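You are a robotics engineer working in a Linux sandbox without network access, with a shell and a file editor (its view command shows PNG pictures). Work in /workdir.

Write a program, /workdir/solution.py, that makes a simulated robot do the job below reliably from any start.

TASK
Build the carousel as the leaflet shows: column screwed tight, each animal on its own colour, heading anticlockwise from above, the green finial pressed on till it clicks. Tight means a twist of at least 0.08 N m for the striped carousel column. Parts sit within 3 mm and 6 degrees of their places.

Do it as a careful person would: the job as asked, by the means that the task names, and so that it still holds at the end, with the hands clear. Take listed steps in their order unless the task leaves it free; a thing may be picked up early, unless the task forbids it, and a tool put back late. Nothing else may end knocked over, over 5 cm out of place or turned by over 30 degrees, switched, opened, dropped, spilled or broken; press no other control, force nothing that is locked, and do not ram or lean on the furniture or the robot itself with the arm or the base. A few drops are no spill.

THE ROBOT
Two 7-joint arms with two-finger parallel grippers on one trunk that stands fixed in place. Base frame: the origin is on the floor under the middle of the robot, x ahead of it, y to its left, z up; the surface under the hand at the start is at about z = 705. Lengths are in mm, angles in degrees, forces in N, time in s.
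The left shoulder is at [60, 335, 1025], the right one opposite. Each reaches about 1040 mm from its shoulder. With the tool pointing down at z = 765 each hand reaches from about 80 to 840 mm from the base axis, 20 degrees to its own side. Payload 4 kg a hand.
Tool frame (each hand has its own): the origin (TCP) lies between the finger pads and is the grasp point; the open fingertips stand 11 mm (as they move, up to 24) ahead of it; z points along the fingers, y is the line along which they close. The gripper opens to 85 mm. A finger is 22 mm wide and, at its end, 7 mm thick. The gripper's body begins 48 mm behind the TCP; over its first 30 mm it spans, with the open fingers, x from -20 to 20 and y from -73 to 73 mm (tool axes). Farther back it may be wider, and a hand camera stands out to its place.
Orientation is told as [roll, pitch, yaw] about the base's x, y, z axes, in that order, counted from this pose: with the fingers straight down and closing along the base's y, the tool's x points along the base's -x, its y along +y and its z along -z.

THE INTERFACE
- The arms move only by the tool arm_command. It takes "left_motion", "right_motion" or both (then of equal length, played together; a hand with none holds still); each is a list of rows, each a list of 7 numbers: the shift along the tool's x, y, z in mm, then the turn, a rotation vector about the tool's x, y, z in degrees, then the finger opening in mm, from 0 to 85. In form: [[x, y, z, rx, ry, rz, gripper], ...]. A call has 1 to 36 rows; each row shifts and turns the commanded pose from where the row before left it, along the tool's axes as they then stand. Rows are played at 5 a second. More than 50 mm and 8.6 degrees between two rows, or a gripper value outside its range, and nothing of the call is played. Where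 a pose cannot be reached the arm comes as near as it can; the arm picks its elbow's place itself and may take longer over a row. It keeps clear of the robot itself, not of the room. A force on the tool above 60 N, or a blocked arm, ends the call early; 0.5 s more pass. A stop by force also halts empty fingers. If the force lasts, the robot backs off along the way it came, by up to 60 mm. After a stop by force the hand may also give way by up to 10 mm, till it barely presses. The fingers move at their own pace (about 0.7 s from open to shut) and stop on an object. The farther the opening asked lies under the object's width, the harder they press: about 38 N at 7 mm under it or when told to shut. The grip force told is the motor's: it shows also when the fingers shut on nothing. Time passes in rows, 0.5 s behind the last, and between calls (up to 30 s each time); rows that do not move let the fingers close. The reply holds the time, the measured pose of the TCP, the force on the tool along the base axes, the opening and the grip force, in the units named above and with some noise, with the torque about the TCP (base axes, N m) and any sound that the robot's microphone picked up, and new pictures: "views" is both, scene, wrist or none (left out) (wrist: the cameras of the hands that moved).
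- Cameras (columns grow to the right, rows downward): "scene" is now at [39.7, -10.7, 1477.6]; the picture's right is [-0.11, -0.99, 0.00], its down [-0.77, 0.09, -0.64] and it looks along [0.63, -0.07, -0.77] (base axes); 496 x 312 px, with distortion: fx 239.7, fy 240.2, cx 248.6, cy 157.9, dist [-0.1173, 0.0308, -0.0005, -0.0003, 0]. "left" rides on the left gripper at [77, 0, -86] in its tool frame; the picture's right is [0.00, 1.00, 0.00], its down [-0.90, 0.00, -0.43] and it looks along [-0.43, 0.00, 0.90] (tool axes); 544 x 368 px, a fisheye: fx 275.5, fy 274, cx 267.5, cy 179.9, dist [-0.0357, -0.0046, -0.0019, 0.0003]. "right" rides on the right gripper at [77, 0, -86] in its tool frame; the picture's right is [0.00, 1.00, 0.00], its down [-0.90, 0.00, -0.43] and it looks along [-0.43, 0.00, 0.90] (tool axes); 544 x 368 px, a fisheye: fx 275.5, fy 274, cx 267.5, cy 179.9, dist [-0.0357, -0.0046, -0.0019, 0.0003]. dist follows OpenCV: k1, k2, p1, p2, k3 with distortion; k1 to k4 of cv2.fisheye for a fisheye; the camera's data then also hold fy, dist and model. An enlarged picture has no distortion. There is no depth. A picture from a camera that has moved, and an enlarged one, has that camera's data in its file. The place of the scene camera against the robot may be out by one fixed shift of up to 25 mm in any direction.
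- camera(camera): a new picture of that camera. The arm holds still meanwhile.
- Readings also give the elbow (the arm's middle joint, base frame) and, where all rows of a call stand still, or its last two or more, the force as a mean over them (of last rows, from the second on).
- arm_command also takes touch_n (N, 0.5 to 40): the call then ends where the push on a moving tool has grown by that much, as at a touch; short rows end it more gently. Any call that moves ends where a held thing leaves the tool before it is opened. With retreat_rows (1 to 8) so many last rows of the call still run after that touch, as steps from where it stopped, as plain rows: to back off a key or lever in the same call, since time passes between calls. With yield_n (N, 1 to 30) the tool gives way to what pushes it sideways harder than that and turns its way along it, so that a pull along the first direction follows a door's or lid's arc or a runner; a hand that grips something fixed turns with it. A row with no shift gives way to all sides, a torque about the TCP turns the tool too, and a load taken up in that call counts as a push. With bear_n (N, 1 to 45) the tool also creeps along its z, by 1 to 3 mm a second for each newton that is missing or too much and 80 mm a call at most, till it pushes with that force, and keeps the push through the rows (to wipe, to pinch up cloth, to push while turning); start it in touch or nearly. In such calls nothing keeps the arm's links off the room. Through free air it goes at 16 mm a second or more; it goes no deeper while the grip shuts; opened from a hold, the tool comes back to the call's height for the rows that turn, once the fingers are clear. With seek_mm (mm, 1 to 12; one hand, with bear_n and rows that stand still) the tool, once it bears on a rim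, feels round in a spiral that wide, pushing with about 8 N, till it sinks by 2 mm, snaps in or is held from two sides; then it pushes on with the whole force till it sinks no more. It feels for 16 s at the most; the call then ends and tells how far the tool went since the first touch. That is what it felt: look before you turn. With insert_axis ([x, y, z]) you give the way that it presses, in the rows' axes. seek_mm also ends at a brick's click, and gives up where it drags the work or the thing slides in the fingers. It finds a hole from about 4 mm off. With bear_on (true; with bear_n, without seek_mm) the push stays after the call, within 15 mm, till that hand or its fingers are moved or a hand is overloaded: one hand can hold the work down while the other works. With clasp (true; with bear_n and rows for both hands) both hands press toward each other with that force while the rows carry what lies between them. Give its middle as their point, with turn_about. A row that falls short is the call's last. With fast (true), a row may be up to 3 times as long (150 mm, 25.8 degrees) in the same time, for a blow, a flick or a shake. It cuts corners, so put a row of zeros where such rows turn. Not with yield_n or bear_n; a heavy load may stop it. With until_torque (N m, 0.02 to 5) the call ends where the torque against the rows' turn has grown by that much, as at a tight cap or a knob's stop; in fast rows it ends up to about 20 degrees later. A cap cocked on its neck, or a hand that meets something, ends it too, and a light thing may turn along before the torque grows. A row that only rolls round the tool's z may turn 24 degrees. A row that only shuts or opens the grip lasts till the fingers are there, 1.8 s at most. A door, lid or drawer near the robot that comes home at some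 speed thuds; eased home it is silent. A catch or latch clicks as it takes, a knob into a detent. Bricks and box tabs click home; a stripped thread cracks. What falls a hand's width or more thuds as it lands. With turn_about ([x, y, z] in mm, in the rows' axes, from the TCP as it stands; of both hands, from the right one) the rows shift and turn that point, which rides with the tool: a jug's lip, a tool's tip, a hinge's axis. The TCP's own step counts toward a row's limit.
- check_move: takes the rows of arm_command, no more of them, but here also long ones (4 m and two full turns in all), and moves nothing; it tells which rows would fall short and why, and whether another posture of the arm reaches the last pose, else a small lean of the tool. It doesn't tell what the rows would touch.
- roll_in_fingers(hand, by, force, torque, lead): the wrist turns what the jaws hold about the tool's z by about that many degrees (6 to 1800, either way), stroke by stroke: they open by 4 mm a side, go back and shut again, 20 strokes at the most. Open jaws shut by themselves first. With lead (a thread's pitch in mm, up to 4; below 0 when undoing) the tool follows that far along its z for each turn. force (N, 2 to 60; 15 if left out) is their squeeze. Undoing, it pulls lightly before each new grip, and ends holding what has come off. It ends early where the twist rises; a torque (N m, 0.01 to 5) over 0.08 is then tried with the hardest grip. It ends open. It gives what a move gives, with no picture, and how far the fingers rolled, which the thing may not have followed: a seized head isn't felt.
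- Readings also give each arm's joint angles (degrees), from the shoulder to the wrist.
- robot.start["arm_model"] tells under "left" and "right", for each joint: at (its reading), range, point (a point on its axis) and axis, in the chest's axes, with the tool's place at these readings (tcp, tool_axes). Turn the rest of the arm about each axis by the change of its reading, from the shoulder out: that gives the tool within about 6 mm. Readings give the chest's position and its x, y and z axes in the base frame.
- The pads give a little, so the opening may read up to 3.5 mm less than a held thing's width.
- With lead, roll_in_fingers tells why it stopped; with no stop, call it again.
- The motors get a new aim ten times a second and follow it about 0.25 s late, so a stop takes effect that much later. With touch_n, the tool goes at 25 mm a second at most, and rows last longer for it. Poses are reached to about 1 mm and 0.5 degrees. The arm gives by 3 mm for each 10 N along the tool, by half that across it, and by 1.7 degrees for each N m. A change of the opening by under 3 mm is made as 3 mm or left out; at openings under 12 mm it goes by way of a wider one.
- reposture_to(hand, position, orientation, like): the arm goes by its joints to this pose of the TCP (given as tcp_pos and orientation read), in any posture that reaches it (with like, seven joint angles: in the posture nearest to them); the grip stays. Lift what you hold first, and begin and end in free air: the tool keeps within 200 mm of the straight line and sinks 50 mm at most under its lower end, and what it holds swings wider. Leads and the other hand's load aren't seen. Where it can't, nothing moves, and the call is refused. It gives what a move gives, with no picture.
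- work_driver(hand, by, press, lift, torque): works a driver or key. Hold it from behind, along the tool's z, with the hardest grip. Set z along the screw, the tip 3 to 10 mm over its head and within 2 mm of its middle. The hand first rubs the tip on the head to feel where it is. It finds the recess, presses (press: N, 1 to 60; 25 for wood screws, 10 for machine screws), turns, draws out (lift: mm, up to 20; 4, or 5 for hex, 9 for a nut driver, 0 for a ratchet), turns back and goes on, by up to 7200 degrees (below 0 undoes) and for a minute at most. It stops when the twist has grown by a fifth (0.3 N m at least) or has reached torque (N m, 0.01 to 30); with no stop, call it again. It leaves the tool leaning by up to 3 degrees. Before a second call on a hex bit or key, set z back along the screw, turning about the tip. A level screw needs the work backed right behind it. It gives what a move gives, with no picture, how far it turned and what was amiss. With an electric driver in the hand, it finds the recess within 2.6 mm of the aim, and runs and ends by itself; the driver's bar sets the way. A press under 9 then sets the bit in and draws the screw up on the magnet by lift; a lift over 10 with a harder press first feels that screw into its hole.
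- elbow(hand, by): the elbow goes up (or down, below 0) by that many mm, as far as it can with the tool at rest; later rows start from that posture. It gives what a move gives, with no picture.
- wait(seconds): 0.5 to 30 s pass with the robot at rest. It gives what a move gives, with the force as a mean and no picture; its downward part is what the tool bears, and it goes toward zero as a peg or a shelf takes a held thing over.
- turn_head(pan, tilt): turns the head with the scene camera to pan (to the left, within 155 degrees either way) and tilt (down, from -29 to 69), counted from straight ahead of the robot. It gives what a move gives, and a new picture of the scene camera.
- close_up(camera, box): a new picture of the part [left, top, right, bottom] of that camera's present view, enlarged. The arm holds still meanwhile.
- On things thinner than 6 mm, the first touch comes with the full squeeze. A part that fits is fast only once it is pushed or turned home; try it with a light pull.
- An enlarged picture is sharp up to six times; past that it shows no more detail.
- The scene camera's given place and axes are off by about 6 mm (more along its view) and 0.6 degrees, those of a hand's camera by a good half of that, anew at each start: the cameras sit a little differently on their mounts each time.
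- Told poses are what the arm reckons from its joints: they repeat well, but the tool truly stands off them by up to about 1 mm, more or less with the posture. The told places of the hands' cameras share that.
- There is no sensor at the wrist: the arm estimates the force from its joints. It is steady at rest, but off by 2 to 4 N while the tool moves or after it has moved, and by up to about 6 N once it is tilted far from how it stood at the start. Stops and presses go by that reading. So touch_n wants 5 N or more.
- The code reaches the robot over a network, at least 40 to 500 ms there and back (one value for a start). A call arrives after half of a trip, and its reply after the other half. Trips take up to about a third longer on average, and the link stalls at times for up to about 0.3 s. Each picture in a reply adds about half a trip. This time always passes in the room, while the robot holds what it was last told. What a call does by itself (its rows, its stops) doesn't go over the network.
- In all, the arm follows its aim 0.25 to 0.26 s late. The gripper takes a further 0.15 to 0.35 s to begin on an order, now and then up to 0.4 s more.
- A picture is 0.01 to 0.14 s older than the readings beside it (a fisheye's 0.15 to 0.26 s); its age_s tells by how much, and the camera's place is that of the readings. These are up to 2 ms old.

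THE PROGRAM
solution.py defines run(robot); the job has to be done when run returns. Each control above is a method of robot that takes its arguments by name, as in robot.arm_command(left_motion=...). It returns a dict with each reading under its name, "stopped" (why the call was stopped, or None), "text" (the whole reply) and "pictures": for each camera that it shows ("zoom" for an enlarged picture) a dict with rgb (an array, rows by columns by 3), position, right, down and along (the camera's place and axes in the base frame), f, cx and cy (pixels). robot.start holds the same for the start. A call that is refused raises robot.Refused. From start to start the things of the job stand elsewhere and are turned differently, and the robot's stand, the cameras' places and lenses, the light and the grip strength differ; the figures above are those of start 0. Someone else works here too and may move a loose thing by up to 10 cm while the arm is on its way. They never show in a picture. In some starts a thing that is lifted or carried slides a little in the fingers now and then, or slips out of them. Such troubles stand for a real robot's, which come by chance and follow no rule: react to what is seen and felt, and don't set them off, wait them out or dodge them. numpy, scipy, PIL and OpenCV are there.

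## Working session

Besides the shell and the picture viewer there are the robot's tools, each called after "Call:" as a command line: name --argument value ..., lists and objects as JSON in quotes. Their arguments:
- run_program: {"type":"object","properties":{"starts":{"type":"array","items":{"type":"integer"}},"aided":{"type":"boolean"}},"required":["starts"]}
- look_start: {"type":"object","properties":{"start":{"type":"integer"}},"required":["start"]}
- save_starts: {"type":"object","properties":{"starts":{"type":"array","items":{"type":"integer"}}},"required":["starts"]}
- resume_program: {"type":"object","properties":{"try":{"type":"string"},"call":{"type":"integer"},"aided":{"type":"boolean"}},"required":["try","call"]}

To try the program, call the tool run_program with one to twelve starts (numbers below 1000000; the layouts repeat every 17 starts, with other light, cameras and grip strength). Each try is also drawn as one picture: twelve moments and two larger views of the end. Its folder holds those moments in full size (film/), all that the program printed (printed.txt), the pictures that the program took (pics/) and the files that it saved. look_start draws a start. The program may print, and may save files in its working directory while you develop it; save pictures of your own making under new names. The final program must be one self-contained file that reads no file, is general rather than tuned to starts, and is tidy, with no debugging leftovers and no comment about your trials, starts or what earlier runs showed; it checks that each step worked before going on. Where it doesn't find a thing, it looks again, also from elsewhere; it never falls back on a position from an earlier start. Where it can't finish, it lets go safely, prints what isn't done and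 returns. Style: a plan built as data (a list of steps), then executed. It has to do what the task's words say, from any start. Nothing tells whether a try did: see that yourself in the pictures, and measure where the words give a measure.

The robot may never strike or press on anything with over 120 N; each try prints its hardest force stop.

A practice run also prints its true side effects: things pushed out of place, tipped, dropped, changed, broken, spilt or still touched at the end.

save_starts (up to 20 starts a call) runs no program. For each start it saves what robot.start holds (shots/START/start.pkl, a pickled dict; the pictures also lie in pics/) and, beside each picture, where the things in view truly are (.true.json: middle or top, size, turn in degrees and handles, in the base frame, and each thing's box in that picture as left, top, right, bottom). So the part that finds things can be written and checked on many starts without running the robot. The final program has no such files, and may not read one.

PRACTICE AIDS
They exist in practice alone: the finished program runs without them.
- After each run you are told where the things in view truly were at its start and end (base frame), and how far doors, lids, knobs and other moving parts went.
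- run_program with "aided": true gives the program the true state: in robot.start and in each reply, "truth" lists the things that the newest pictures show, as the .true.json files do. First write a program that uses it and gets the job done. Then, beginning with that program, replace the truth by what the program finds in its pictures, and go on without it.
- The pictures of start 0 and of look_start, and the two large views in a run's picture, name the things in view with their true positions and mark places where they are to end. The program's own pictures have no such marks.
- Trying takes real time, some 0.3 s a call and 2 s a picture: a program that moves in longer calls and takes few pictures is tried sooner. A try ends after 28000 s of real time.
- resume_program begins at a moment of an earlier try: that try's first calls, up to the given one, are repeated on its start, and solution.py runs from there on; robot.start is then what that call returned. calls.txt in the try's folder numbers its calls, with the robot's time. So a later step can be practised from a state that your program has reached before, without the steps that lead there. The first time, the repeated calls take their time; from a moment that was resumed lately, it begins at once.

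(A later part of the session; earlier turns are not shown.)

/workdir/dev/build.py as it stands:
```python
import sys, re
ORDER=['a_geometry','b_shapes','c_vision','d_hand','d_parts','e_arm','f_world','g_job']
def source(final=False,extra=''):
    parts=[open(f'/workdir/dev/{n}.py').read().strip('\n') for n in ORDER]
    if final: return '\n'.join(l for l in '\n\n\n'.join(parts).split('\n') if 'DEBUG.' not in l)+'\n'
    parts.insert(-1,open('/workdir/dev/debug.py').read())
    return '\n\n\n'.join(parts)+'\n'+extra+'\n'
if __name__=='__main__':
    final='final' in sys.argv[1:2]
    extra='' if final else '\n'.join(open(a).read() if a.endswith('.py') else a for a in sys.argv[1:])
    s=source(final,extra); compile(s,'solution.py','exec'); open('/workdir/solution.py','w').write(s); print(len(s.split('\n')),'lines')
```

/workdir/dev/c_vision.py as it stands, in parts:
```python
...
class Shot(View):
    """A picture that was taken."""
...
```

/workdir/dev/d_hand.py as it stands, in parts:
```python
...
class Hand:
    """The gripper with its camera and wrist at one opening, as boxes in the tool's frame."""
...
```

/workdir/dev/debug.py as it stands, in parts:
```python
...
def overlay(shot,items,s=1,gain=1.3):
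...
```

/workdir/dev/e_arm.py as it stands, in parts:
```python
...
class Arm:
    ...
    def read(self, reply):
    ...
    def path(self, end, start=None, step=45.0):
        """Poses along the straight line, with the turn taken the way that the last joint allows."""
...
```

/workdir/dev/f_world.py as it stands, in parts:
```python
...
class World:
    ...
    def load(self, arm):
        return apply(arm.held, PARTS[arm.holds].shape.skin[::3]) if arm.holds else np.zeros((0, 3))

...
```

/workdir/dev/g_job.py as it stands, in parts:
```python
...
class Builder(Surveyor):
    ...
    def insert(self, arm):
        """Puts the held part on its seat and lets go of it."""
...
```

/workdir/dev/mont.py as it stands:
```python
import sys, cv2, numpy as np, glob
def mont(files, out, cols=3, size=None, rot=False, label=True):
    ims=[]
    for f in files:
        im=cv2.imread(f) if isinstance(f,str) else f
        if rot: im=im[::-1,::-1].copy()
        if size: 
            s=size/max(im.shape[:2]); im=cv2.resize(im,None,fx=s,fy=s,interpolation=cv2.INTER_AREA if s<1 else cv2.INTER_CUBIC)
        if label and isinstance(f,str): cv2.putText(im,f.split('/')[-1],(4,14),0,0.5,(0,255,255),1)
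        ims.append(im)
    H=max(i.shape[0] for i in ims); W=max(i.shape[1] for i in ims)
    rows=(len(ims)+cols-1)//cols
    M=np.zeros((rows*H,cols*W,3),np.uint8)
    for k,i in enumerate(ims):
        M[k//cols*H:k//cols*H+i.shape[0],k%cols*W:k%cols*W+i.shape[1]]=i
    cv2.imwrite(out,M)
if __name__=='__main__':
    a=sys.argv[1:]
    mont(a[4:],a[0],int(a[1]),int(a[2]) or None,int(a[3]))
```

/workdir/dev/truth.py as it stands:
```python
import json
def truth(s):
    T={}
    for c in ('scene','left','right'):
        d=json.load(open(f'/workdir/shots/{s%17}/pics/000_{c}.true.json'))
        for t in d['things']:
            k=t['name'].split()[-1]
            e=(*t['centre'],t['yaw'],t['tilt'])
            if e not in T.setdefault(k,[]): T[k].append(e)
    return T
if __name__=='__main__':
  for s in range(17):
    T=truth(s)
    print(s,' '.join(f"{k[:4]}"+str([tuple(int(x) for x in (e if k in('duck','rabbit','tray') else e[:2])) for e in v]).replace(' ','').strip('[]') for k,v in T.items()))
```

```bash
cd /workdir; cat runs/014_start9/log.txt | cut -c1-260
```

```text
=== STEP 0 finding the parts call 0 t 0 cpu 1
   #1 t6 r 26 [ 370.3 -520.   980.4] y160 l0 F [-1.3 -0.1  0.4] M -0.08 o 85.2 q [-11  12  25 107  -6  62  18]  
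   #2 t12 l 29 [ 567.9  290.3 1024.7] y-180 l22 F [-1.3 -1.4 -0.9] M -0.18 o 85.2 q [15 14 12 98 -2 46 -3]  
 FIT tray  [1] [648.67 218.42 704.68] yaw -3.3 tilt [-0.01 -0.  ] 0.82 147  TRUTH d [ 7.7 -0.6 -0.3] yaw -93.0 tilt 0
   #4 t15 l 7 [ 567.9  289.6 1024.5] y180 l22 F [-0.7 -1.2 -1.4] M -0.22 o 85.2 q [15 14 12 99 -2 45 -3]  
 SPOTS platform 2 [(383, 191, 0.05), (935, -139, 0.12), (680, 266, 0.5), (641, -58, 0.07)]
 FIT platform flat [3] [678.8  265.6  712.56] yaw -28.0 tilt [-0.16 -0.48] 0.69 425 | free [677.88 265.92 717.53] yaw -28.3 tilt [-0.12 -0.23] 0.97 597 TRUTH d [ 4.7 -2.4  1.6] yaw -73.0 tilt 0
 FIT platform flat [3] [678.8  265.6  712.56] yaw -28.0 tilt [-0.16 -0.48] 0.69 425 | free [677.88 265.92 717.53] yaw -28.3 tilt [-0.11 -0.23] 0.97 597 TRUTH d [ 4.7 -2.4  1.6] yaw -73.0 tilt 0
 FIT platform flat [3] [678.8  265.6  712.56] yaw -28.0 tilt [-0.16 -0.48] 0.69 424 | free [677.88 265.92 717.53] yaw -28.3 tilt [-0.12 -0.23] 0.97 597 TRUTH d [ 4.7 -2.4  1.6] yaw -73.0 tilt 0
   #7 t22 l 16 [683.1 280.1 902. ] y-110 l10 F [-0.3 -0.5 -0.7] M -0.05 o 85.2 q [ 22  50  30  61 -14  70 -68]  
   #9 t26 l 15 [ 725.  266. 1018.] y-180 l10 F [-1.5 -0.9 -1.3] M -0.14 o 85.2 q [10 46 11 44 -7 82 -2]  
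   #11 t28 l 9 [689.8 265.9 892.6] y-180 l10 F [-0.3 -0.7 -0.4] M -0.21 o 85.2 q [11 44 10 70 -7 56 -1]  
   #13 t32 l 17 [680.  251.5 901.6] y100 l10 F [0.4 0.1 0.2] M -0.18 o 85.2 q [ -4  49 -14  60   1  69  75]  
   #15 t36 l 16 [665.2 259.4 902.5] y25 l10 F [ 0.8 -0.5 -0.1] M -0.16 o 85.2 q [ -4  58 -27  44  16  90 142]  
 CAL left [-1.15  1.24 -0.46] [-0.53 -0.07 -0.28] [674.21 267.71 717.5 ] yaw -28.0 tilt [-0.01  0.  ] [(0.96, 591), (0.91, 558), (0.94, 579), (0.95, 582), (0.96, 590)] TRUTH d [ 0.2 -0.3  6.5] yaw -73.0 tilt 0
   #17 t44 l 26 [ 572.5  288.6 1023.1] y-180 l22 F [-0.7  0.2 -1.4] M -0.16 o 85.2 q [11 15  7 98  0 45 -5]  
 FIT tray  [9] [643.59 220.63 704.64] yaw -3.0 tilt [-0.01  0.03] 0.89 155  TRUTH d [ 2.6  1.6 -0.4] yaw -93.0 tilt 0
 SPOTS foot 9 [(635, -49, 0.12)]
 FIT foot flat [10] [631.68 -61.15 705.86] yaw -1.1 tilt [-0.2  -0.14] 0.79 174 | free [631.42 -57.64 709.98] yaw -0.1 tilt [ 0.2  -0.08] 0.78 171 TRUTH d [-0.4 -4.   0.9] yaw 178.0 tilt 0
 SPOTS ring 9 [(719, 113, 0.55), (680, -328, 0.09), (599, -355, 0.07), (539, -313, 0.08), (734, -295, 0.06)]
 FIT ring flat [11] [716.38 113.03 711.39] yaw 1.9 tilt [-0.33 -0.26] 0.95 202 | free [715.29 114.87 715.92] yaw -3.0 tilt [-1.59 -0.8 ] 1.00 211 TRUTH d [ 0.4 -1.9  0.4] yaw -93.0 tilt 0
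 SPOTS column 9 [(821, -99, 0.12), (678, 267, 0.2), (552, 344, 0.19), (879, 24, 0.13)]
 FIT column flat [12] [548.46 344.17 723.9 ] yaw -84.7 tilt [89.61  8.24] 0.28 76 | free [548.2  344.78 722.51] yaw -84.7 tilt [92.67  8.1 ] 0.29 79 TRUTH d [-82.6 169.9 -41.1] yaw -93.0 tilt 0
 FIT column flat [12] [548.36 344.14 723.89] yaw -84.5 tilt [89.56  8.65] 0.28 77 | free [548.1  344.46 721.76] yaw -84.6 tilt [90.82  8.46] 0.28 77 TRUTH d [-82.4 169.9 -41.1] yaw -93.0 tilt 0
 FIT column flat [12] [548.33 344.12 723.88] yaw -84.4 tilt [89.54  8.76] 0.28 76 | free [548.08 344.35 721.5 ] yaw -84.7 tilt [90.24  8.5 ] 0.27 75 TRUTH d [-82.4 169.9 -41.1] yaw -93.0 tilt 0
 FIT column flat [13] [887.99  29.46 718.03] yaw 118.0 tilt [-79.45 -42.3 ] 0.13 37 | free [887.15  30.04 719.15] yaw 117.6 tilt [-79.62 -41.91] 0.15 41 TRUTH d [226.4 -42.4 -47. ] yaw -93.0 tilt 0
 FIT column flat [13] [887.67  29.26 718.  ] yaw 117.1 tilt [-80.11 -40.98] 0.13 36 | free [887.12  30.1  719.3 ] yaw 117.3 tilt [-80.02 -41.93] 0.13 38 TRUTH d [226.8 -42.2 -47. ] yaw -93.0 tilt 0
 FIT column flat [13] [876.84  24.06 718.11] yaw 97.3 tilt [-89.34 -11.42] 0.09 26 | free [872.45  26.12 728.79] yaw 94.1 tilt [-98.68  -7.68] 0.11 31 TRUTH d [233.9 -41.9 -47. ] yaw -93.0 tilt 0
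 SPOTS red pole 9 [(692, 317, 0.39), (554, -298, 0.23)]
 FIT red pole flat [14] [685.69 320.62 711.  ] yaw -0.0 tilt [0.12 0.1 ] 0.33 6 | free [683.2  328.69 711.85] yaw -0.8 tilt [4.69 1.05] 0.27 8 TRUTH d [-24.2 565.5   0. ] yaw -90.0 tilt 0
 FIT red pole flat [14] [731.48 331.6  715.  ] yaw -160.0 tilt [ 30.78 -84.57] 0.0 0 | free [731.48 331.6  715.  ] yaw -160.0 tilt [ 30.78 -84.57] 0.00 0 TRUTH d [ 24.5 559.5 -46. ] yaw -90.0 tilt 0
 FIT red pole flat [14] [638.82 291.66 715.  ] yaw 24.0 tilt [-36.61  82.22] 0.0 0 | free [638.82 291.66 715.  ] yaw 24.0 tilt [-36.61  82.22] 0.00 0 TRUTH d [ 24.5 557.  -46. ] yaw -90.0 tilt 0
 FIT red pole flat [15] [ 557.42 -261.18  708.23] yaw -93.9 tilt [88.77 -6.09] 0.53 145 | free [ 557.92 -256.27  709.68] yaw -93.4 tilt [85.85 -5.99] 0.53 144 TRUTH d [ -6.  -66.1 -51.9] yaw -90.0 tilt 0
 FIT red pole flat [15] [ 550.74 -358.7   710.07] yaw 86.1 tilt [-90.88   6.22] 0.52 142 | free [ 551.23 -353.26  716.92] yaw 86.5 tilt [-94.33   6.46] 0.51 138 TRUTH d [ -5.8 -63.8 -51.9] yaw -90.0 tilt 0
 FIT red pole flat [15] [ 556.08 -284.29  704.96] yaw -0.1 tilt [0.49 0.65] 0.55 153 | free [ 556.01 -284.75  704.42] yaw -0.4 tilt [3.57 0.44] 0.53 148 TRUTH d [ -3.4 -39.7  -6. ] yaw -90.0 tilt 0
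 SPOTS yellow pole 9 [(692, 317, 0.39), (554, -298, 0.23)]
 FIT yellow pole flat [16] [685.69 320.61 711.  ] yaw -0.0 tilt [0.12 0.1 ] 0.32 6 | free [683.84 326.72 711.73] yaw -0.6 tilt [3.53 0.69] 0.29 8 TRUTH d [-24.2 565.5   0. ] yaw -90.0 tilt 0
 FIT yellow pole flat [16] [731.48 331.6  715.  ] yaw -160.0 tilt [ 30.78 -84.57] 0.0 0 | free [731.48 331.6  715.  ] yaw -160.0 tilt [ 30.78 -84.57] 0.00 0 TRUTH d [ 24.5 559.5 -46. ] yaw -90.0 tilt 0
 FIT yellow pole flat [16] [638.82 291.66 715.  ] yaw 24.0 tilt [-36.61  82.22] 0.0 0 | free [638.82 291.66 715.  ] yaw 24.0 tilt [-36.61  82.22] 0.00 0 TRUTH d [ 24.5 557.  -46. ] yaw -90.0 tilt 0
 FIT yellow pole flat [17] [ 557.4  -261.23  708.22] yaw -93.9 tilt [88.76 -6.05] 0.54 147 | free [ 557.92 -256.28  709.59] yaw -93.1 tilt [85.63 -5.96] 0.54 148 TRUTH d [ -6.  -66.1 -51.9] yaw -90.0 tilt 0
 FIT yellow pole flat [17] [ 550.72 -359.44  710.2 ] yaw 86.1 tilt [-91.01   6.17] 0.53 144 | free [ 551.27 -353.14  716.73] yaw 85.6 tilt [-94.23   6.39] 0.52 142 TRUTH d [ -5.9 -64.6 -51.9] yaw -90.0 tilt 0
 FIT yellow pole flat [17] [ 556.09 -284.34  704.96] yaw -0.0 tilt [0.48 0.65] 0.56 155 | free [ 556.01 -284.76  704.46] yaw 1.8 tilt [3.5  0.46] 0.55 154 TRUTH d [ -3.3 -39.8  -6. ] yaw -90.0 tilt 0
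 SPOTS blue pole 9 [(692, 317, 0.39), (554, -298, 0.23)]
 FIT blue pole flat [18] [685.73 320.59 711.  ] yaw -0.0 tilt [0.12 0.1 ] 0.32 6 | free [683.14 328.87 711.83] yaw -0.7 tilt [4.77 1.04] 0.27 8 TRUTH d [-24.2 565.5   0. ] yaw -90.0 tilt 0
 FIT blue pole flat [18] [731.48 334.1  715.  ] yaw -160.0 tilt [ 30.78 -84.57] 0.0 0 | free [731.48 334.1  715.  ] yaw -160.0 tilt [ 30.78 -84.57] 0.00 0 TRUTH d [ 24.5 562.  -46. ] yaw -90.0 tilt 0
 FIT blue pole flat [18] [731.15 332.97 715.  ] yaw -152.0 tilt [ 42.25 -79.47] 0.0 0 | free [731.15 332.97 715.  ] yaw -152.0 tilt [ 42.25 -79.47] 0.00 0 TRUTH d [-23.  554.5 -46. ] yaw -90.0 tilt 0
 FIT blue pole flat [19] [ 557.33 -261.36  708.19] yaw -93.9 tilt [88.73 -6.  ] 0.53 145 | free [ 557.85 -256.24  709.53] yaw -93.4 tilt [85.71 -5.88] 0.51 140 TRUTH d [ -6.  -66.2 -51.9] yaw -90.0 tilt 0
 FIT blue pole flat [19] [ 550.76 -358.41  710.05] yaw 86.1 tilt [-90.85   6.16] 0.52 141 | free [ 551.26 -353.26  717.48] yaw 87.4 tilt [-94.82   6.4 ] 0.50 137 TRUTH d [ -5.9 -63.5 -51.9] yaw -90.0 tilt 0
 FIT blue pole flat [19] [ 556.03 -284.28  704.96] yaw -0.0 tilt [0.49 0.76] 0.57 160 | free [ 555.96 -284.76  704.41] yaw 2.2 tilt [3.46 0.53] 0.56 156 TRUTH d [ -3.3 -39.7  -6. ] yaw -90.0 tilt 0
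 SPOTS pink pole 9 [(692, 317, 0.39), (554, -298, 0.23)]
 FIT pink pole flat [20] [685.67 320.63 711.  ] yaw -0.0 tilt [0.12 0.09] 0.33 6 | free [683.25 328.45 711.82] yaw -0.7 tilt [4.54 1.03] 0.27 8 TRUTH d [-24.2 565.5   0. ] yaw -90.0 tilt 0
 FIT pink pole flat [20] [638.82 291.66 715.  ] yaw 24.0 tilt [-36.61  82.22] 0.0 0 | free [638.82 291.66 715.  ] yaw 24.0 tilt [-36.61  82.22] 0.00 0 TRUTH d [ 24.5 557.  -46. ] yaw -90.0 tilt 0
 FIT pink pole flat [20] [731.48 331.6  715.  ] yaw -160.0 tilt [ 30.78 -84.57] 0.0 0 | free [731.48 331.6  715.  ] yaw -160.0 tilt [ 30.78 -84.57] 0.00 0 TRUTH d [ 24.5 559.5 -46. ] yaw -90.0 tilt 0
 FIT pink pole flat [21] [ 557.35 -261.5   708.19] yaw -93.9 tilt [88.73 -5.97] 0.53 144 | free [ 557.88 -256.2   709.81] yaw -93.4 tilt [86.16 -5.88] 0.52 143 TRUTH d [ -6.  -66.4 -51.9] yaw -90.0 tilt 0
 FIT pink pole flat [21] [ 550.81 -359.13  710.14] yaw 86.2 tilt [-90.96   6.09] 0.51 140 | free [ 551.32 -353.32  717.22] yaw 87.0 tilt [-94.58   6.34] 0.51 138 TRUTH d [ -5.9 -64.3 -51.9] yaw -90.0 tilt 0
 FIT pink pole flat [21] [ 556.11 -284.28  704.96] yaw -0.1 tilt [0.49 0.65] 0.57 159 | free [ 556.03 -284.7   704.44] yaw 1.8 tilt [3.59 0.46] 0.55 152 TRUTH d [ -3.3 -39.7  -6. ] yaw -90.0 tilt 0
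 SPOTS dog 9 [(872, -88, 0.24), (718, 260, 0.25), (557, 308, 0.39), (869, 52, 0.29)]
 FIT dog flat [22] [556.07 308.44 710.97] yaw 94.6 tilt [0.03 0.05] 0.41 72 | free [553.99 307.64 720.08] yaw 93.6 tilt [0.03 7.48] 0.65 112 TRUTH d [-2.   1.3 -0. ] yaw -85.0 tilt 0
 FIT dog flat [22] [556.2  309.97 711.15] yaw -85.0 tilt [ 0.03 -0.19] 0.64 112 | free [555.04 306.89 720.14] yaw -85.3 tilt [-4.72  4.76] 0.84 144 TRUTH d [-1.8  1.1  0.1] yaw -85.0 tilt 0
 FIT dog flat [22] [556.21 309.97 711.15] yaw -84.9 tilt [ 0.03 -0.2 ] 0.65 113 | free [554.93 307.59 719.95] yaw -85.4 tilt [-3.19  4.97] 0.84 144 TRUTH d [-1.8  1.1  0.2] yaw -85.0 tilt 0
 SPOTS duck 9 [(707, 302, 0.35), (542, -356, 0.21)]
 FIT duck flat [23] [ 545.42 -347.44  705.03] yaw -96.0 tilt [0.02 0.2 ] 0.6 106 | free [ 544.86 -348.27  704.59] yaw -95.9 tilt [-1.61  2.06] 0.68 131 TRUTH d [ -1.6 -14.6  -6.5] yaw 85.0 tilt 0
 FIT duck flat [23] [ 545.32 -352.77  705.03] yaw 85.2 tilt [-0.1  -0.25] 0.81 132 | free [ 545.45 -352.74  705.89] yaw 85.1 tilt [-3.64 -0.25] 0.86 140 TRUTH d [ -1.7 -17.6  -6.5] yaw 85.0 tilt 0
 FIT duck flat [23] [ 545.29 -347.45  705.06] yaw -96.4 tilt [0.01 0.09] 0.58 103 | free [ 544.84 -348.37  704.54] yaw -96.0 tilt [-1.62  2.1 ] 0.68 129 TRUTH d [ -1.8 -14.6  -6.4] yaw 85.0 tilt 0
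 SPOTS fish 9 [(854, -261, 0.31), (616, 304, 0.35), (553, 193, 0.39)]
 FIT fish flat [24] [552.32 192.3  711.02] yaw -105.2 tilt [-0.02  0.64] 0.72 125 | free [552.77 194.73 717.97] yaw -105.3 tilt [0.67 2.57] 0.90 155 TRUTH d [-2.5 -1.6 -0.1] yaw -105.0 tilt 0
 FIT fish flat [24] [551.98 191.08 710.97] yaw 74.7 tilt [0.09 0.46] 0.55 106 | free [554.27 202.38 715.3 ] yaw 74.1 tilt [14.96 -0.72] 0.80 141 TRUTH d [-2.9 -3.  -0.1] yaw -105.0 tilt 0
 FIT fish flat [24] [552.32 192.3  711.02] yaw -105.2 tilt [-0.02  0.63] 0.72 125 | free [552.76 194.71 717.93] yaw -105.3 tilt [0.66 2.57] 0.90 155 TRUTH d [-2.5 -1.6 -0.1] yaw -105.0 tilt 0
 SPOTS rabbit 9 [(662, 221, 0.34), (646, -365, 0.18), (884, 50, 0.23), (863, -91, 0.26), (808, 224, 0.12)]
 FIT rabbit flat [25] [662.3  206.9  720.97] yaw 22.4 tilt [-83.2  -34.31] 0.43 35 | free [665.   208.16 720.58] yaw 24.1 tilt [-82.58 -33.3 ] 0.40 33 TRUTH d [104.9 662.6 -12. ] yaw -80.0 tilt 0
 FIT rabbit flat [25] [658.42 219.88 711.  ] yaw -168.5 tilt [-0.12  0.05] 0.32 32 | free [663.19 214.06 713.04] yaw -157.2 tilt [-12.42  -5.23] 0.28 28 TRUTH d [109.3 654.9   0.4] yaw -80.0 tilt 0
 FIT rabbit flat [25] [663.16 248.92 720.99] yaw -29.0 tilt [ 78.76 -43.57] 0.25 18 | free [664.9  249.74 724.78] yaw -30.7 tilt [ 88.23 -48.05] 0.16 14 TRUTH d [103.4 664.3 -12. ] yaw -80.0 tilt 0
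 FIT rabbit flat [26] [865.4  -91.89 704.93] yaw 123.6 tilt [ 0.08 -0.06] 0.4 75 | free [867.76 -95.   704.22] yaw 122.0 tilt [ 2.33 -0.42] 0.48 74 TRUTH d [316.3 343.2  -5.7] yaw -80.0 tilt 0
 FIT rabbit flat [26] [865.59 -88.79 704.94] yaw 149.5 tilt [0.03 0.12] 0.28 47 | free [865.3  -90.08 703.76] yaw 150.0 tilt [-2.99  2.86] 0.31 49 TRUTH d [316.5 346.2  -5.7] yaw -80.0 tilt 0
 FIT rabbit flat [26] [837.2  -94.68 715.05] yaw -63.0 tilt [-40.94  80.2 ] 0.39 74 | free [837.87 -94.97 717.67] yaw -66.8 tilt [-44.59  84.4 ] 0.40 76 TRUTH d [308.2 350.4 -18. ] yaw -80.0 tilt 0
 FIT rabbit flat [27] [863.5   73.32 714.88] yaw -176.2 tilt [89.71  6.05] 0.23 45 | free [865.02  72.09 709.41] yaw -176.4 tilt [78.97  2.81] 0.27 54 TRUTH d [315.9 486.  -18.1] yaw -80.0 tilt 0
 FIT rabbit flat [27] [865.42  42.7  714.98] yaw 11.8 tilt [-88.12 -18.29] 0.2 42 | free [864.27  42.7  714.46] yaw 14.5 tilt [-86.14 -14.5 ] 0.20 42 TRUTH d [312.  499.6 -18. ] yaw -80.0 tilt 0
 FIT rabbit flat [27] [844.99  65.52 714.97] yaw -119.6 tilt [44.49 78.24] 0.19 36 | free [847.69  63.06 711.73] yaw -116.0 tilt [47.48 78.92] 0.21 39 TRUTH d [315.4 489.4 -18. ] yaw -80.0 tilt 0
 SPOTS canopy 9 [(887, -79, 0.06), (692, 242, 0.1)]
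 FIT canopy flat [28] [689.78 230.24 711.  ] yaw 0.5 tilt [-0.    0.01] 0.02 4 | free [689.39 229.61 710.91] yaw 1.6 tilt [-1.22  3.58] 0.02 4 TRUTH d [ 24.8 625.2  -0. ] yaw -80.0 tilt 0
 FIT canopy flat [28] [687.08 243.32 710.99] yaw 22.0 tilt [-0.    0.01] 0.05 6 | free [690.26 242.53 710.77] yaw 14.8 tilt [-5.3   0.06] 0.03 4 TRUTH d [ 22.1 638.3  -0. ] yaw -80.0 tilt 0
 FIT canopy flat [28] [687.22 247.07 711.  ] yaw -29.5 tilt [0.   0.01] 0.04 5 | free [684.83 247.74 710.91] yaw -29.9 tilt [3.31 8.52] 0.06 8 TRUTH d [ 22.2 642.1  -0. ] yaw -80.0 tilt 0
 FIT canopy flat [29] [891.16 -71.14 705.02] yaw 28.9 tilt [-0.02 -0.01] 0.07 27 | free [889.95 -71.07 704.81] yaw 29.8 tilt [-0.88 -2.2 ] 0.06 24 TRUTH d [226.2 323.9  -6. ] yaw -80.0 tilt 0
 FIT canopy flat [29] [888.51 -78.5  705.01] yaw -27.9 tilt [-0.01  0.02] 0.06 23 | free [885.53 -77.87 704.22] yaw -30.9 tilt [0.89 5.7 ] 0.08 28 TRUTH d [223.5 316.5  -6. ] yaw -80.0 tilt 0
 FIT canopy flat [29] [887.24 -73.07 704.98] yaw -21.7 tilt [0.05 0.04] 0.07 26 | free [886.57 -73.44 704.73] yaw -23.8 tilt [0.54 2.65] 0.07 26 TRUTH d [222.2 321.9  -6. ] yaw -80.0 tilt 0
 SPOTS finial 9 [(560, 113, 0.49), (851, 206, 0.22), (911, 143, 0.23), (607, -4, 0.11)]
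 FIT finial flat [30] [558.99 113.11 711.06] yaw 0.8 tilt [ 0.4  -0.08] 0.97 145 | free [559.25 113.83 712.05] yaw -0.5 tilt [ 2.12 -0.77] 0.95 142 TRUTH d [-1.  -3.   0.7] yaw -93.0 tilt 0
 FIT finial flat [30] [559.92 126.   719.96] yaw -95.7 tilt [80.62 -7.99] 0.49 96 | free [560.15 128.19 726.17] yaw -94.2 tilt [94.66 -8.65] 0.60 116 TRUTH d [-1.4 -3.4 -1.9] yaw -93.0 tilt 0
 FIT finial flat [30] [561.17 125.8  719.96] yaw -100.4 tilt [ 79.66 -14.69] 0.47 94 | free [563.89 125.94 720.58] yaw -107.4 tilt [ 69.79 -25.81] 0.44 77 TRUTH d [-1.3 -3.4 -1.9] yaw -93.0 tilt 0
   #40 t61 l 13 [369.1 519.7 980.5] y-160 l0 F [-0.8 -1.4 -0.7] M -0.18 o 85.2 q [-15  12  20 107  -4  62  17]  
   #41 t64 r 13 [ 568.  -289.9 1026.9] y180 l22 F [-1.5 -1.   0.2] M 0.06 o 85.2 q [14 14 10 98 -1 46 -4]  
 FIT tray  [31] [ 640.91 -346.57  704.84] yaw -0.1 tilt [-0.02  0.02] 0.77 137  TRUTH d [ 5.9  3.4 -6.2] yaw -90.0 tilt 0
   #43 t67 r 7 [ 567.5 -290.1 1026.5] y-180 l22 F [-1.7 -0.7 -1.1] M -0.05 o 85.2 q [14 14 10 99 -1 45 -4]  
< truncated lines 95-599 >
...-162.2  -47.1] yaw -93.0 tilt 0
 FIT column flat [202] [858.75  -1.55 718.  ] yaw -115.3 tilt [ 81.39 -38.42] 0.13 36 | free [858.59  -2.11 721.47] yaw -115.0 tilt [ 84.03 -40.1 ] 0.13 36 TRUTH d [ 199.5 -170.8  -47. ] yaw -93.0 tilt 0
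 FIT column flat [202] [863.71  -2.87 717.9 ] yaw -136.2 tilt [ 62.23 -64.92] 0.13 38 | free [863.93  -2.23 715.67] yaw -135.8 tilt [ 61.6  -63.23] 0.14 39 TRUTH d [ 188.4 -160.6  -47.1] yaw -93.0 tilt 0
 FIT column flat [203] [871.12 156.44 717.94] yaw -94.5 tilt [89.67 -6.99] 0.22 61 | free [869.78 155.05 719.43] yaw -92.4 tilt [91.08 -4.44] 0.23 65 TRUTH d [230.9 -17.9 -47. ] yaw -93.0 tilt 0
 FIT column flat [203] [882.39 152.89 717.97] yaw -106.2 tilt [ 86.39 -25.14] 0.22 61 | free [882.4  153.47 714.79] yaw -105.7 tilt [ 82.25 -22.72] 0.24 65 TRUTH d [231.2 -19.4 -47. ] yaw -93.0 tilt 0
 FIT column flat [203] [869.4  154.52 718.01] yaw -88.6 tilt [89.99  2.17] 0.19 54 | free [869.55 154.6  718.31] yaw -88.1 tilt [91.21  2.74] 0.20 57 TRUTH d [234.7 -20.  -47.1] yaw -93.0 tilt 0
   #323 t568 r 13 [ 370.7 -520.9  979.5] y160 l0 F [-0.6 -2.4 -0.5] M -0.03 o 85.2 q [-29  12   4 106  -1  62  13]  
   #324 t572 l 13 [ 573.1  287.3 1023.1] y-180 l22 F [-1.4 -1.1 -0.8] M -0.15 o 85.2 q [  1  15  -7  97   7  46 -11]  
 SPOTS column 204 [(821, -99, 0.13), (678, 267, 0.21), (556, 283, 0.24), (879, 24, 0.13)]
 FIT column flat [205] [557.06 281.67 724.06] yaw 91.3 tilt [-89.98  -2.02] 0.26 31 | free [557.41 280.9  728.78] yaw 88.9 tilt [-92.01   2.01] 0.23 27 TRUTH d [-80.2 216.2 -41. ] yaw -93.0 tilt 0
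 FIT column flat [205] [557.32 281.88 723.94] yaw 93.6 tilt [-89.77  -5.58] 0.28 36 | free [555.68 283.87 712.7 ] yaw 97.8 tilt [-84.4  -11.61] 0.34 41 TRUTH d [-82.1 216.3 -41. ] yaw -93.0 tilt 0
 FIT column flat [205] [546.96 281.03 724.01] yaw 77.2 tilt [-87.75  19.97] 0.17 19 | free [547.26 280.96 725.84] yaw 76.7 tilt [-89.08  19.97] 0.18 20 TRUTH d [-77.  214.2 -41. ] yaw -93.0 tilt 0
 FIT column flat [206] [887.81  29.43 718.04] yaw 117.5 tilt [-79.86 -41.54] 0.13 38 | free [887.09  30.17 719.63] yaw 118.1 tilt [-80.14 -41.92] 0.14 39 TRUTH d [226.7 -42.2 -47. ] yaw -93.0 tilt 0
 FIT column flat [206] [887.78  29.29 718.02] yaw 117.0 tilt [-80.2  -40.84] 0.12 35 | free [885.87  29.94 723.27] yaw 115.7 tilt [-86.54 -40.9 ] 0.13 38 TRUTH d [227.  -42.1 -47. ] yaw -93.0 tilt 0
 FIT column flat [206] [877.94  24.97 718.03] yaw 105.7 tilt [-86.67 -24.41] 0.11 32 | free [876.74  24.75 717.89] yaw 100.0 tilt [-89.31 -16.31] 0.10 27 TRUTH d [227.2 -42.6 -47. ] yaw -93.0 tilt 0
   #328 t577 l 13 [370.7 521.1 979.8] y-160 l0 F [-0.9 -1.9 -0.4] M -0.04 o 85.2 q [-27  12   6 106  -2  62  14]  
   #329 t580 r 13 [ 611.7 -422.3 1026.4] y-150 l22 F [-0.5 -1.7 -0.2] M -0.08 o 85.2 q [-28  26 -15  82 -11  58  50]  
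 SPOTS column 207 [(642, -392, 0.25), (785, -584, 0.12), (891, -373, 0.1)]
 FIT column flat [208] [ 787.17 -590.39  718.12] yaw 0.5 tilt [-0.81 89.98] 0.14 39 | free [ 790.1  -591.76  713.87] yaw 8.6 tilt [-8.15 75.39] 0.17 47 TRUTH d [ 205.7 -709.9  -46.9] yaw -93.0 tilt 0
 FIT column flat [208] [ 782.98 -587.61  717.96] yaw -10.9 tilt [17.06 88.31] 0.09 25 | free [ 790.86 -593.17  706.42] yaw -4.7 tilt [ 3.06 72.68] 0.13 36 TRUTH d [ 200.5 -717.9  -47. ] yaw -93.0 tilt 0
 FIT column flat [208] [ 782.71 -585.88  717.97] yaw -13.1 tilt [20.46 87.61] 0.11 31 | free [ 785.56 -588.45  712.54] yaw -10.9 tilt [15.37 83.21] 0.12 33 TRUTH d [ 199.8 -718.3  -47. ] yaw -93.0 tilt 0
 FIT column flat [209] [ 886.19 -375.44  718.  ] yaw 80.6 tilt [-88.8   14.72] 0.11 33 | free [ 900.19 -369.97  698.37] yaw 93.3 tilt [-73.56  -6.1 ] 0.14 40 TRUTH d [ 259.1 -441.7  -47.1] yaw -93.0 tilt 0
 FIT column flat [209] [ 883.08 -375.79  718.01] yaw 77.2 tilt [-87.78  19.88] 0.09 25 | free [ 896.52 -373.09  704.94] yaw 89.0 tilt [-78.81   0.17] 0.13 36 TRUTH d [ 259.1 -442.6  -47. ] yaw -93.0 tilt 0
 FIT column flat [209] [ 894.53 -376.95  717.98] yaw 89.6 tilt [-89.99   0.58] 0.12 34 | free [ 904.11 -370.    703.42] yaw 98.5 tilt [-74.51 -12.23] 0.16 45 TRUTH d [ 258.9 -442.5  -47.1] yaw -93.0 tilt 0
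   #333 t585 r 13 [ 370.2 -519.5  981.5] y160 l0 F [-0.4 -0.3 -1.5] M -0.08 o 85.2 q [-30  12   2 106  -1  63  12]  
   #334 t588 l 13 [ 613.3  422.8 1023.5] y150 l22 F [ 0.2 -0.7 -1.7] M -0.13 o 85.2 q [-25  25 -10  83 -13  57  52]  
 SPOTS column 210 [(547, 278, 0.14), (677, 252, 0.2)]
 FIT column flat [211] [683.87 229.67 724.02] yaw 22.4 tilt [-34.36  83.17] 0.13 27 | free [684.   231.07 722.95] yaw 23.2 tilt [-33.41  79.39] 0.12 25 TRUTH d [ 98.2 130.5 -41. ] yaw -93.0 tilt 0
 FIT column flat [211] [682.38 231.54 724.02] yaw 16.2 tilt [-25.05  86.45] 0.11 22 | free [688.59 235.57 729.97] yaw 14.4 tilt [-23.99  92.81] 0.03 6 TRUTH d [ 98.7 126.7 -41. ] yaw -93.0 tilt 0
 FIT column flat [211] [678.46 221.23 724.  ] yaw 20.2 tilt [-31.05  84.47] 0.06 12 | free [678.39 221.76 723.66] yaw 19.8 tilt [-30.14  83.77] 0.06 13 TRUTH d [ 93.6 120.  -41. ] yaw -93.0 tilt 0
 FIT column flat [212] [553.98 278.59 723.95] yaw 92.1 tilt [-89.91  -3.32] 0.26 34 | free [552.87 278.61 720.87] yaw 90.7 tilt [-88.4  -2.3] 0.27 33 TRUTH d [-84.  213.1 -41.1] yaw -93.0 tilt 0
 FIT column flat [212] [553.96 278.62 723.89] yaw 94.3 tilt [-89.69  -6.8 ] 0.27 31 | free [553.23 276.78 721.43] yaw 93.1 tilt [-94.28  -6.22] 0.37 41 TRUTH d [-86.2 213.  -41.1] yaw -93.0 tilt 0
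 FIT column flat [212] [551.64 279.14 723.79] yaw 79.4 tilt [-88.35  16.47] 0.16 20 | free [550.75 278.76 718.38] yaw 81.4 tilt [-85.63  13.35] 0.19 21 TRUTH d [-74.4 212.7 -41.1] yaw -93.0 tilt 0
   #338 t593 l 13 [369.8 519.8 979.7] y-160 l0 F [ 0.6 -1.6 -1.2] M -0.23 o 85.2 q [-26  12   7 106  -2  62  14]  
   #339 t597 r 17 [ 614.1 -143.8 1025. ] y150 l22 F [-1.3 -1.4 -1.1] M -0.03 o 85.2 q [ 24  30  -6  74  24  66 -68]  
 SPOTS column 213 [(715, -364, 0.21), (884, -44, 0.14), (683, 277, 0.12), (1018, -30, 0.1), (868, 137, 0.14)]
 FIT column flat [214] [878.56 134.08 718.  ] yaw -110.8 tilt [ 84.15 -31.88] 0.17 49 | free [880.38 134.15 714.95] yaw -111.1 tilt [ 79.79 -31.49] 0.19 52 TRUTH d [223.3 -36.9 -47. ] yaw -93.0 tilt 0
 FIT column flat [214] [865.81 136.69 718.09] yaw -91.7 tilt [90.03 -2.65] 0.16 45 | free [864.14 135.95 721.44] yaw -89.6 tilt [93.03  0.48] 0.17 49 TRUTH d [228.2 -37.8 -47. ] yaw -93.0 tilt 0
 FIT column flat [214] [810.41 101.4  717.99] yaw -17.2 tilt [26.66 85.97] 0.09 27 | free [812.07 102.39 714.11] yaw -18.0 tilt [27.08 82.39] 0.10 28 TRUTH d [226.5 -34.7 -47.1] yaw -93.0 tilt 0
 FIT column flat [215] [860.14 -17.94 717.95] yaw -113.8 tilt [ 82.32 -36.29] 0.08 22 | free [859.54 -17.3  722.54] yaw -114.0 tilt [ 85.53 -38.23] 0.12 34 TRUTH d [ 202.1 -187.8  -47.1] yaw -93.0 tilt 0
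 FIT column flat [215] [870.72 -34.08 717.97] yaw -123.0 tilt [ 75.48 -48.95] 0.13 38 | free [870.06 -33.92 717.15] yaw -122.4 tilt [ 74.86 -47.07] 0.12 36 TRUTH d [ 205.1 -199.8  -47. ] yaw -93.0 tilt 0
 FIT column flat [215] [884.93 -45.85 717.98] yaw -144.4 tilt [ 52.42 -73.13] 0.09 26 | free [884.56 -46.23 718.16] yaw -143.9 tilt [ 51.42 -73.1 ] 0.09 24 TRUTH d [ 204.6 -197.6  -47. ] yaw -93.0 tilt 0
   #343 t603 r 17 [ 370.7 -520.8  980.4] y160 l0 F [-0.3 -0.6 -1.5] M -0.05 o 85.2 q [-30  12   2 106   0  62  13]  
   #344 t607 l 16 [ 614.7  144.8 1023.6] y-150 l22 F [-1.9 -0.6 -2.6] M -0.19 o 85.2 q [ 26  30  -3  74  22  65 -66]  
 SPOTS column 216 [(877, -375, 0.05), (880, -81, 0.12), (601, -340, 0.19), (677, 295, 0.13), (556, 274, 0.26)]
 FIT column flat [217] [556.89 273.94 723.98] yaw 92.5 tilt [-89.94  -3.86] 0.24 30 | free [556.35 275.62 719.52] yaw 94.5 tilt [-88.54  -4.46] 0.26 29 TRUTH d [-81.4 208.4 -41.1] yaw -93.0 tilt 0
 FIT column flat [217] [557.   273.97 723.96] yaw 92.6 tilt [-89.92  -4.12] 0.25 32 | free [557.08 274.79 719.86] yaw 93.6 tilt [-92.13  -7.67] 0.28 33 TRUTH d [-81.5 208.4 -41.1] yaw -93.0 tilt 0
 FIT column flat [217] [558.39 274.26 723.99] yaw 99.7 tilt [-88.68 -15.22] 0.18 22 | free [557.22 269.62 731.17] yaw 96.3 tilt [-102.49  -12.84] 0.18 24 TRUTH d [-86.8 208.  -41. ] yaw -93.0 tilt 0
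 FIT column flat [218] [ 651.4  -334.09  710.82] yaw 0.2 tilt [-0.01 -0.03] 0.4 10 | free [ 653.06 -332.23  712.31] yaw -1.0 tilt [15.69 -1.71] 0.36 13 TRUTH d [  15.4 -454.1    0.3] yaw -93.0 tilt 0
 FIT column flat [218] [ 684.7  -300.03  724.04] yaw -111.6 tilt [ 83.67 -33.14] 0.19 25 | free [ 688.38 -300.41  723.76] yaw -117.4 tilt [ 78.29 -39.87] 0.15 22 TRUTH d [  28.6 -470.7  -41. ] yaw -93.0 tilt 0
 FIT column flat [218] [ 697.77 -306.43  723.97] yaw -130.7 tilt [ 68.21 -58.62] 0.09 15 | free [ 692.91 -304.2   720.91] yaw -124.7 tilt [ 69.54 -47.87] 0.14 23 TRUTH d [  26.3 -467.8  -41. ] yaw -93.0 tilt 0
   #348 t613 l 17 [369.2 519.9 980.7] y-160 l0 F [ 1.1 -1.5 -0.6] M -0.13 o 85.2 q [-27  12   6 106  -1  62  13]  
   #349 t617 r 15 [ 678.7 -282.5 1025.3] y120 l22 F [-0.6 -0.5  0.3] M -0.06 o 85.2 q [ 25  40  23  58   6  76 -69]  
 SPOTS column 219 [(642, -406, 0.38), (895, -376, 0.11), (817, -28, 0.36), (952, 92, 0.16)]
 FIT column flat [220] [821.86 -15.51 718.09] yaw -20.5 tilt [31.55 84.38] 0.34 43 | free [820.72 -17.08 720.94] yaw -20.5 tilt [32.29 85.4 ] 0.35 44 TRUTH d [ 236.9 -154.6  -47. ] yaw -93.0 tilt 0
 FIT column flat [220] [821.8  -15.66 718.08] yaw -20.2 tilt [31.12 84.55] 0.34 43 | free [821.01 -16.65 720.21] yaw -20.1 tilt [32.08 85.37] 0.35 44 TRUTH d [ 236.9 -154.5  -47.1] yaw -93.0 tilt 0
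 FIT column flat [220] [821.9  -15.44 718.09] yaw -20.6 tilt [31.72 84.3 ] 0.34 43 | free [820.52 -17.32 721.44] yaw -20.4 tilt [32.52 85.21] 0.36 45 TRUTH d [ 236.9 -154.6  -47. ] yaw -93.0 tilt 0
 FIT column flat [221] [939.39  61.66 718.05] yaw -20.0 tilt [30.85 84.57] 0.19 42 | free [937.26  59.   721.04] yaw -18.1 tilt [28.42 87.2 ] 0.17 37 TRUTH d [354.6 -77.  -47. ] yaw -93.0 tilt 0
 FIT column flat [221] [939.21  61.15 718.05] yaw -19.1 tilt [29.39 85.1 ] 0.19 40 | free [937.24  58.79 720.81] yaw -16.7 tilt [26.31 88.5 ] 0.17 36 TRUTH d [354.7 -76.6 -47. ] yaw -93.0 tilt 0
 FIT column flat [221] [938.82  56.9  718.01] yaw -7.2 tilt [11.22 89.28] 0.21 45 | free [938.8   56.73 717.47] yaw -6.4 tilt [10.94 87.38] 0.21 46 TRUTH d [356.9 -69.9 -47. ] yaw -93.0 tilt 0
   #353 t622 r 15 [ 369.6 -519.2  980. ] y160 l0 F [-0.1 -0.1 -0.8] M -0.13 o 85.2 q [-31  12   1 106   0  62  12]  
   #354 t626 l 15 [ 677.2  281.9 1024.1] y-120 l22 F [-1.8 -1.6 -1.6] M -0.19 o 85.2 q [ 26  40  24  58   5  76 -68]  
 SPOTS column 222 [(550, 280, 0.16), (690, 248, 0.15), (816, 33, 0.38)]
 FIT column flat [223] [817.93  35.19 717.93] yaw 18.2 tilt [-28.14  85.36] 0.23 37 | free [820.37  31.84 715.9 ] yaw 23.6 tilt [-34.56  79.25] 0.22 35 TRUTH d [233.7 -67.7 -47. ] yaw -93.0 tilt 0
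 FIT column flat [223] [817.7   35.79 717.94] yaw 17.3 tilt [-26.8   85.81] 0.23 38 | free [816.87  37.72 717.31] yaw 16.0 tilt [-23.22  86.53] 0.24 39 TRUTH d [233.7 -68.  -47. ] yaw -93.0 tilt 0
 FIT column flat [223] [810.36  55.23 718.  ] yaw -2.0 tilt [ 3.16 89.92] 0.18 26 | free [809.5   59.66 725.1 ] yaw -5.3 tilt [ 8.43 98.25] 0.17 27 TRUTH d [228.8 -66.7 -47. ] yaw -93.0 tilt 0
 FIT column flat [224] [556.19 279.77 723.98] yaw 96.5 tilt [-89.42 -10.14] 0.1 8 | free [551.96 283.57 708.57] yaw 94.8 tilt [-76.29  -5.5 ] 0.22 17 TRUTH d [-85.9 213.9 -41.1] yaw -93.0 tilt 0
 FIT column flat [224] [559.5  279.84 723.98] yaw 99.6 tilt [-88.72 -15.07] 0.08 7 | free [564.31 281.22 737.65] yaw 110.6 tilt [-101.46  -36.85] 0.14 13 TRUTH d [-85.6 213.6 -41.1] yaw -93.0 tilt 0
 FIT column flat [224] [550.38 279.07 723.95] yaw 86.9 tilt [-89.87   4.88] 0.16 13 | free [548.16 279.18 717.38] yaw 88.3 tilt [-86.62   7.  ] 0.18 14 TRUTH d [-82.7 213.5 -41.1] yaw -93.0 tilt 0
 FIT column flat [225] [684.73 258.2  724.02] yaw -19.7 tilt [30.3  84.74] 0.11 24 | free [681.58 251.61 732.52] yaw -11.7 tilt [22.39 97.68] 0.08 20 TRUTH d [100.  119.8 -41. ] yaw -93.0 tilt 0
 FIT column flat [225] [682.48 251.39 724.02] yaw -12.1 tilt [18.81 88.02] 0.08 18 | free [681.02 248.96 729.51] yaw -6.3 tilt [10.7  93.68] 0.11 26 TRUTH d [ 99.8 120.  -41. ] yaw -93.0 tilt 0
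 FIT column flat [225] [681.45 241.53 724.02] yaw -0.3 tilt [ 0.48 90.  ] 0.08 17 | free [680.65 240.1  729.95] yaw 7.1 tilt [-11.05  95.16] 0.10 24 TRUTH d [ 99.9 121.2 -41. ] yaw -93.0 tilt 0
   #359 t632 l 15 [369.8 519.5 979.1] y-160 l0 F [ 0.7 -1.5 -0.4] M -0.23 o 85.2 q [-28  12   4 106  -1  62  13]  
   #360 t636 r 18 [ 555.2 -296.8 1027.1] y-110 l22 F [-1.2 -0.5 -0.5] M 0.0 o 85.2 q [-26  25 -25  85 -12  66  78]  
 SPOTS column 226 [(713, -419, 0.38), (910, -348, 0.08)]
 FIT column flat [227] [ 911.48 -348.95  718.07] yaw 172.3 tilt [-12.08 -89.23] 0.08 22 | free [ 909.38 -347.82  722.74] yaw 173.7 tilt [-11.13 -94.78] 0.12 33 TRUTH d [ 221.5 -461.6  -47. ] yaw -93.0 tilt 0
 FIT column flat [227] [ 911.58 -341.66  718.06] yaw 174.8 tilt [ -8.19 -89.67] 0.08 23 | free [ 910.03 -341.12  721.93] yaw 175.0 tilt [ -8.21 -94.82] 0.11 31 TRUTH d [ 221.3 -456.7  -47. ] yaw -93.0 tilt 0
 FIT column flat [227] [ 911.85 -341.14  717.96] yaw 178.6 tilt [ -2.14 -89.96] 0.08 22 | free [ 911.42 -340.67  720.59] yaw 179.9 tilt [ -0.61 -95.38] 0.10 29 TRUTH d [ 221.4 -459.8  -47.1] yaw -93.0 tilt 0
   #363 t641 r 18 [ 369.9 -519.9  981. ] y160 l0 F [-0.7 -0.8 -0.2] M -0.16 o 85.2 q [-30  12   2 106   0  62  12]  
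   #364 t646 l 18 [ 556.7  296.5 1023.8] y110 l22 F [-0.3 -0.7 -1.2] M -0.29 o 85.2 q [-24  25 -22  85 -13  66  80]  
 SPOTS column 228 [(681, 270, 0.2), (559, 283, 0.28)]
 FIT column flat [229] [556.85 283.68 723.99] yaw 91.7 tilt [-89.95  -2.73] 0.19 25 | free [557.17 286.13 715.53] yaw 94.5 tilt [-81.    -7.01] 0.33 44 TRUTH d [-80.8 218.2 -41.1] yaw -93.0 tilt 0
 FIT column flat [229] [557.41 283.88 723.91] yaw 94.9 tilt [-89.6  -7.7] 0.26 35 | free [557.09 286.59 715.  ] yaw 95.9 tilt [-79.    -6.92] 0.34 41 TRUTH d [-83.3 218.2 -41.1] yaw -93.0 tilt 0
 FIT column flat [229] [556.59 283.86 723.94] yaw 89.3 tilt [-89.96   1.07] 0.24 31 | free [557.14 286.91 713.95] yaw 95.1 tilt [-78.76  -6.88] 0.35 43 TRUTH d [-78.8 218.4 -41.1] yaw -93.0 tilt 0
 FIT column flat [230] [732.37 289.46 724.  ] yaw -96.5 tilt [ 89.41 -10.24] 0.05 10 | free [731.61 289.26 724.9 ] yaw -97.4 tilt [ 91.27 -11.79] 0.05 11 TRUTH d [ 90.2 115.3 -41. ] yaw -93.0 tilt 0
 FIT column flat [230] [705.71 288.66 724.01] yaw -65.0 tilt [81.54 38.06] 0.08 16 | free [710.23 290.53 723.98] yaw -68.9 tilt [83.67 32.12] 0.10 23 TRUTH d [ 92.8 119.3 -41. ] yaw -93.0 tilt 0
 FIT column flat [230] [745.64 283.63 724.02] yaw -114.2 tilt [ 82.13 -36.83] 0.06 12 | free [743.86 284.31 723.12] yaw -112.0 tilt [ 82.07 -33.19] 0.05 10 TRUTH d [ 87.3 113.9 -41. ] yaw -93.0 tilt 0
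finding the parts: not found: column
Not done: finding the parts; the ring on the axle; the platform on the ring; the column on the stud; the column screwed tight; the red pole in its hole; the yellow pole in its hole; the blue pole in its hole; the pink pole in its hole; the dog on its colour; t
```

```bash
cd /workdir; cat > dev/vt.py <<'EOF'
import sys, glob, pickle, time, os; sys.path.insert(0,'/workdir/dev'); os.chdir('/workdir/dev')
from build import source
from mont import mont
from truth import truth
exec(source())
def shot_of(run,n):
    p=pickle.load(open(glob.glob(f'/workdir/runs/{run}*/s{n:03d}.pkl')[0],'rb'))
    s=Shot(p['picture'],p['camera'],p.get('aim',np.eye(3))); s.blockers=[(Hand(p['opening']),p['tool'])]; s.tool=p['tool']; s.data=p; s.number=n; return s
def bgr(s,k=1,gain=1.3): return overlay(s,[],k,gain)
EOF
cat > /tmp/a.py <<'EOF'
exec(open('/workdir/dev/vt.py').read())
a,b=shot_of('014',9),shot_of('014',31)
mont([cv2.imread('/workdir/runs/014_start9/f009_tray.jpg'),cv2.imread('/workdir/runs/014_start9/f031_tray.jpg')],'/tmp/m.png',1)
EOF
python3 /tmp/a.py
```

```text
(no output)
```

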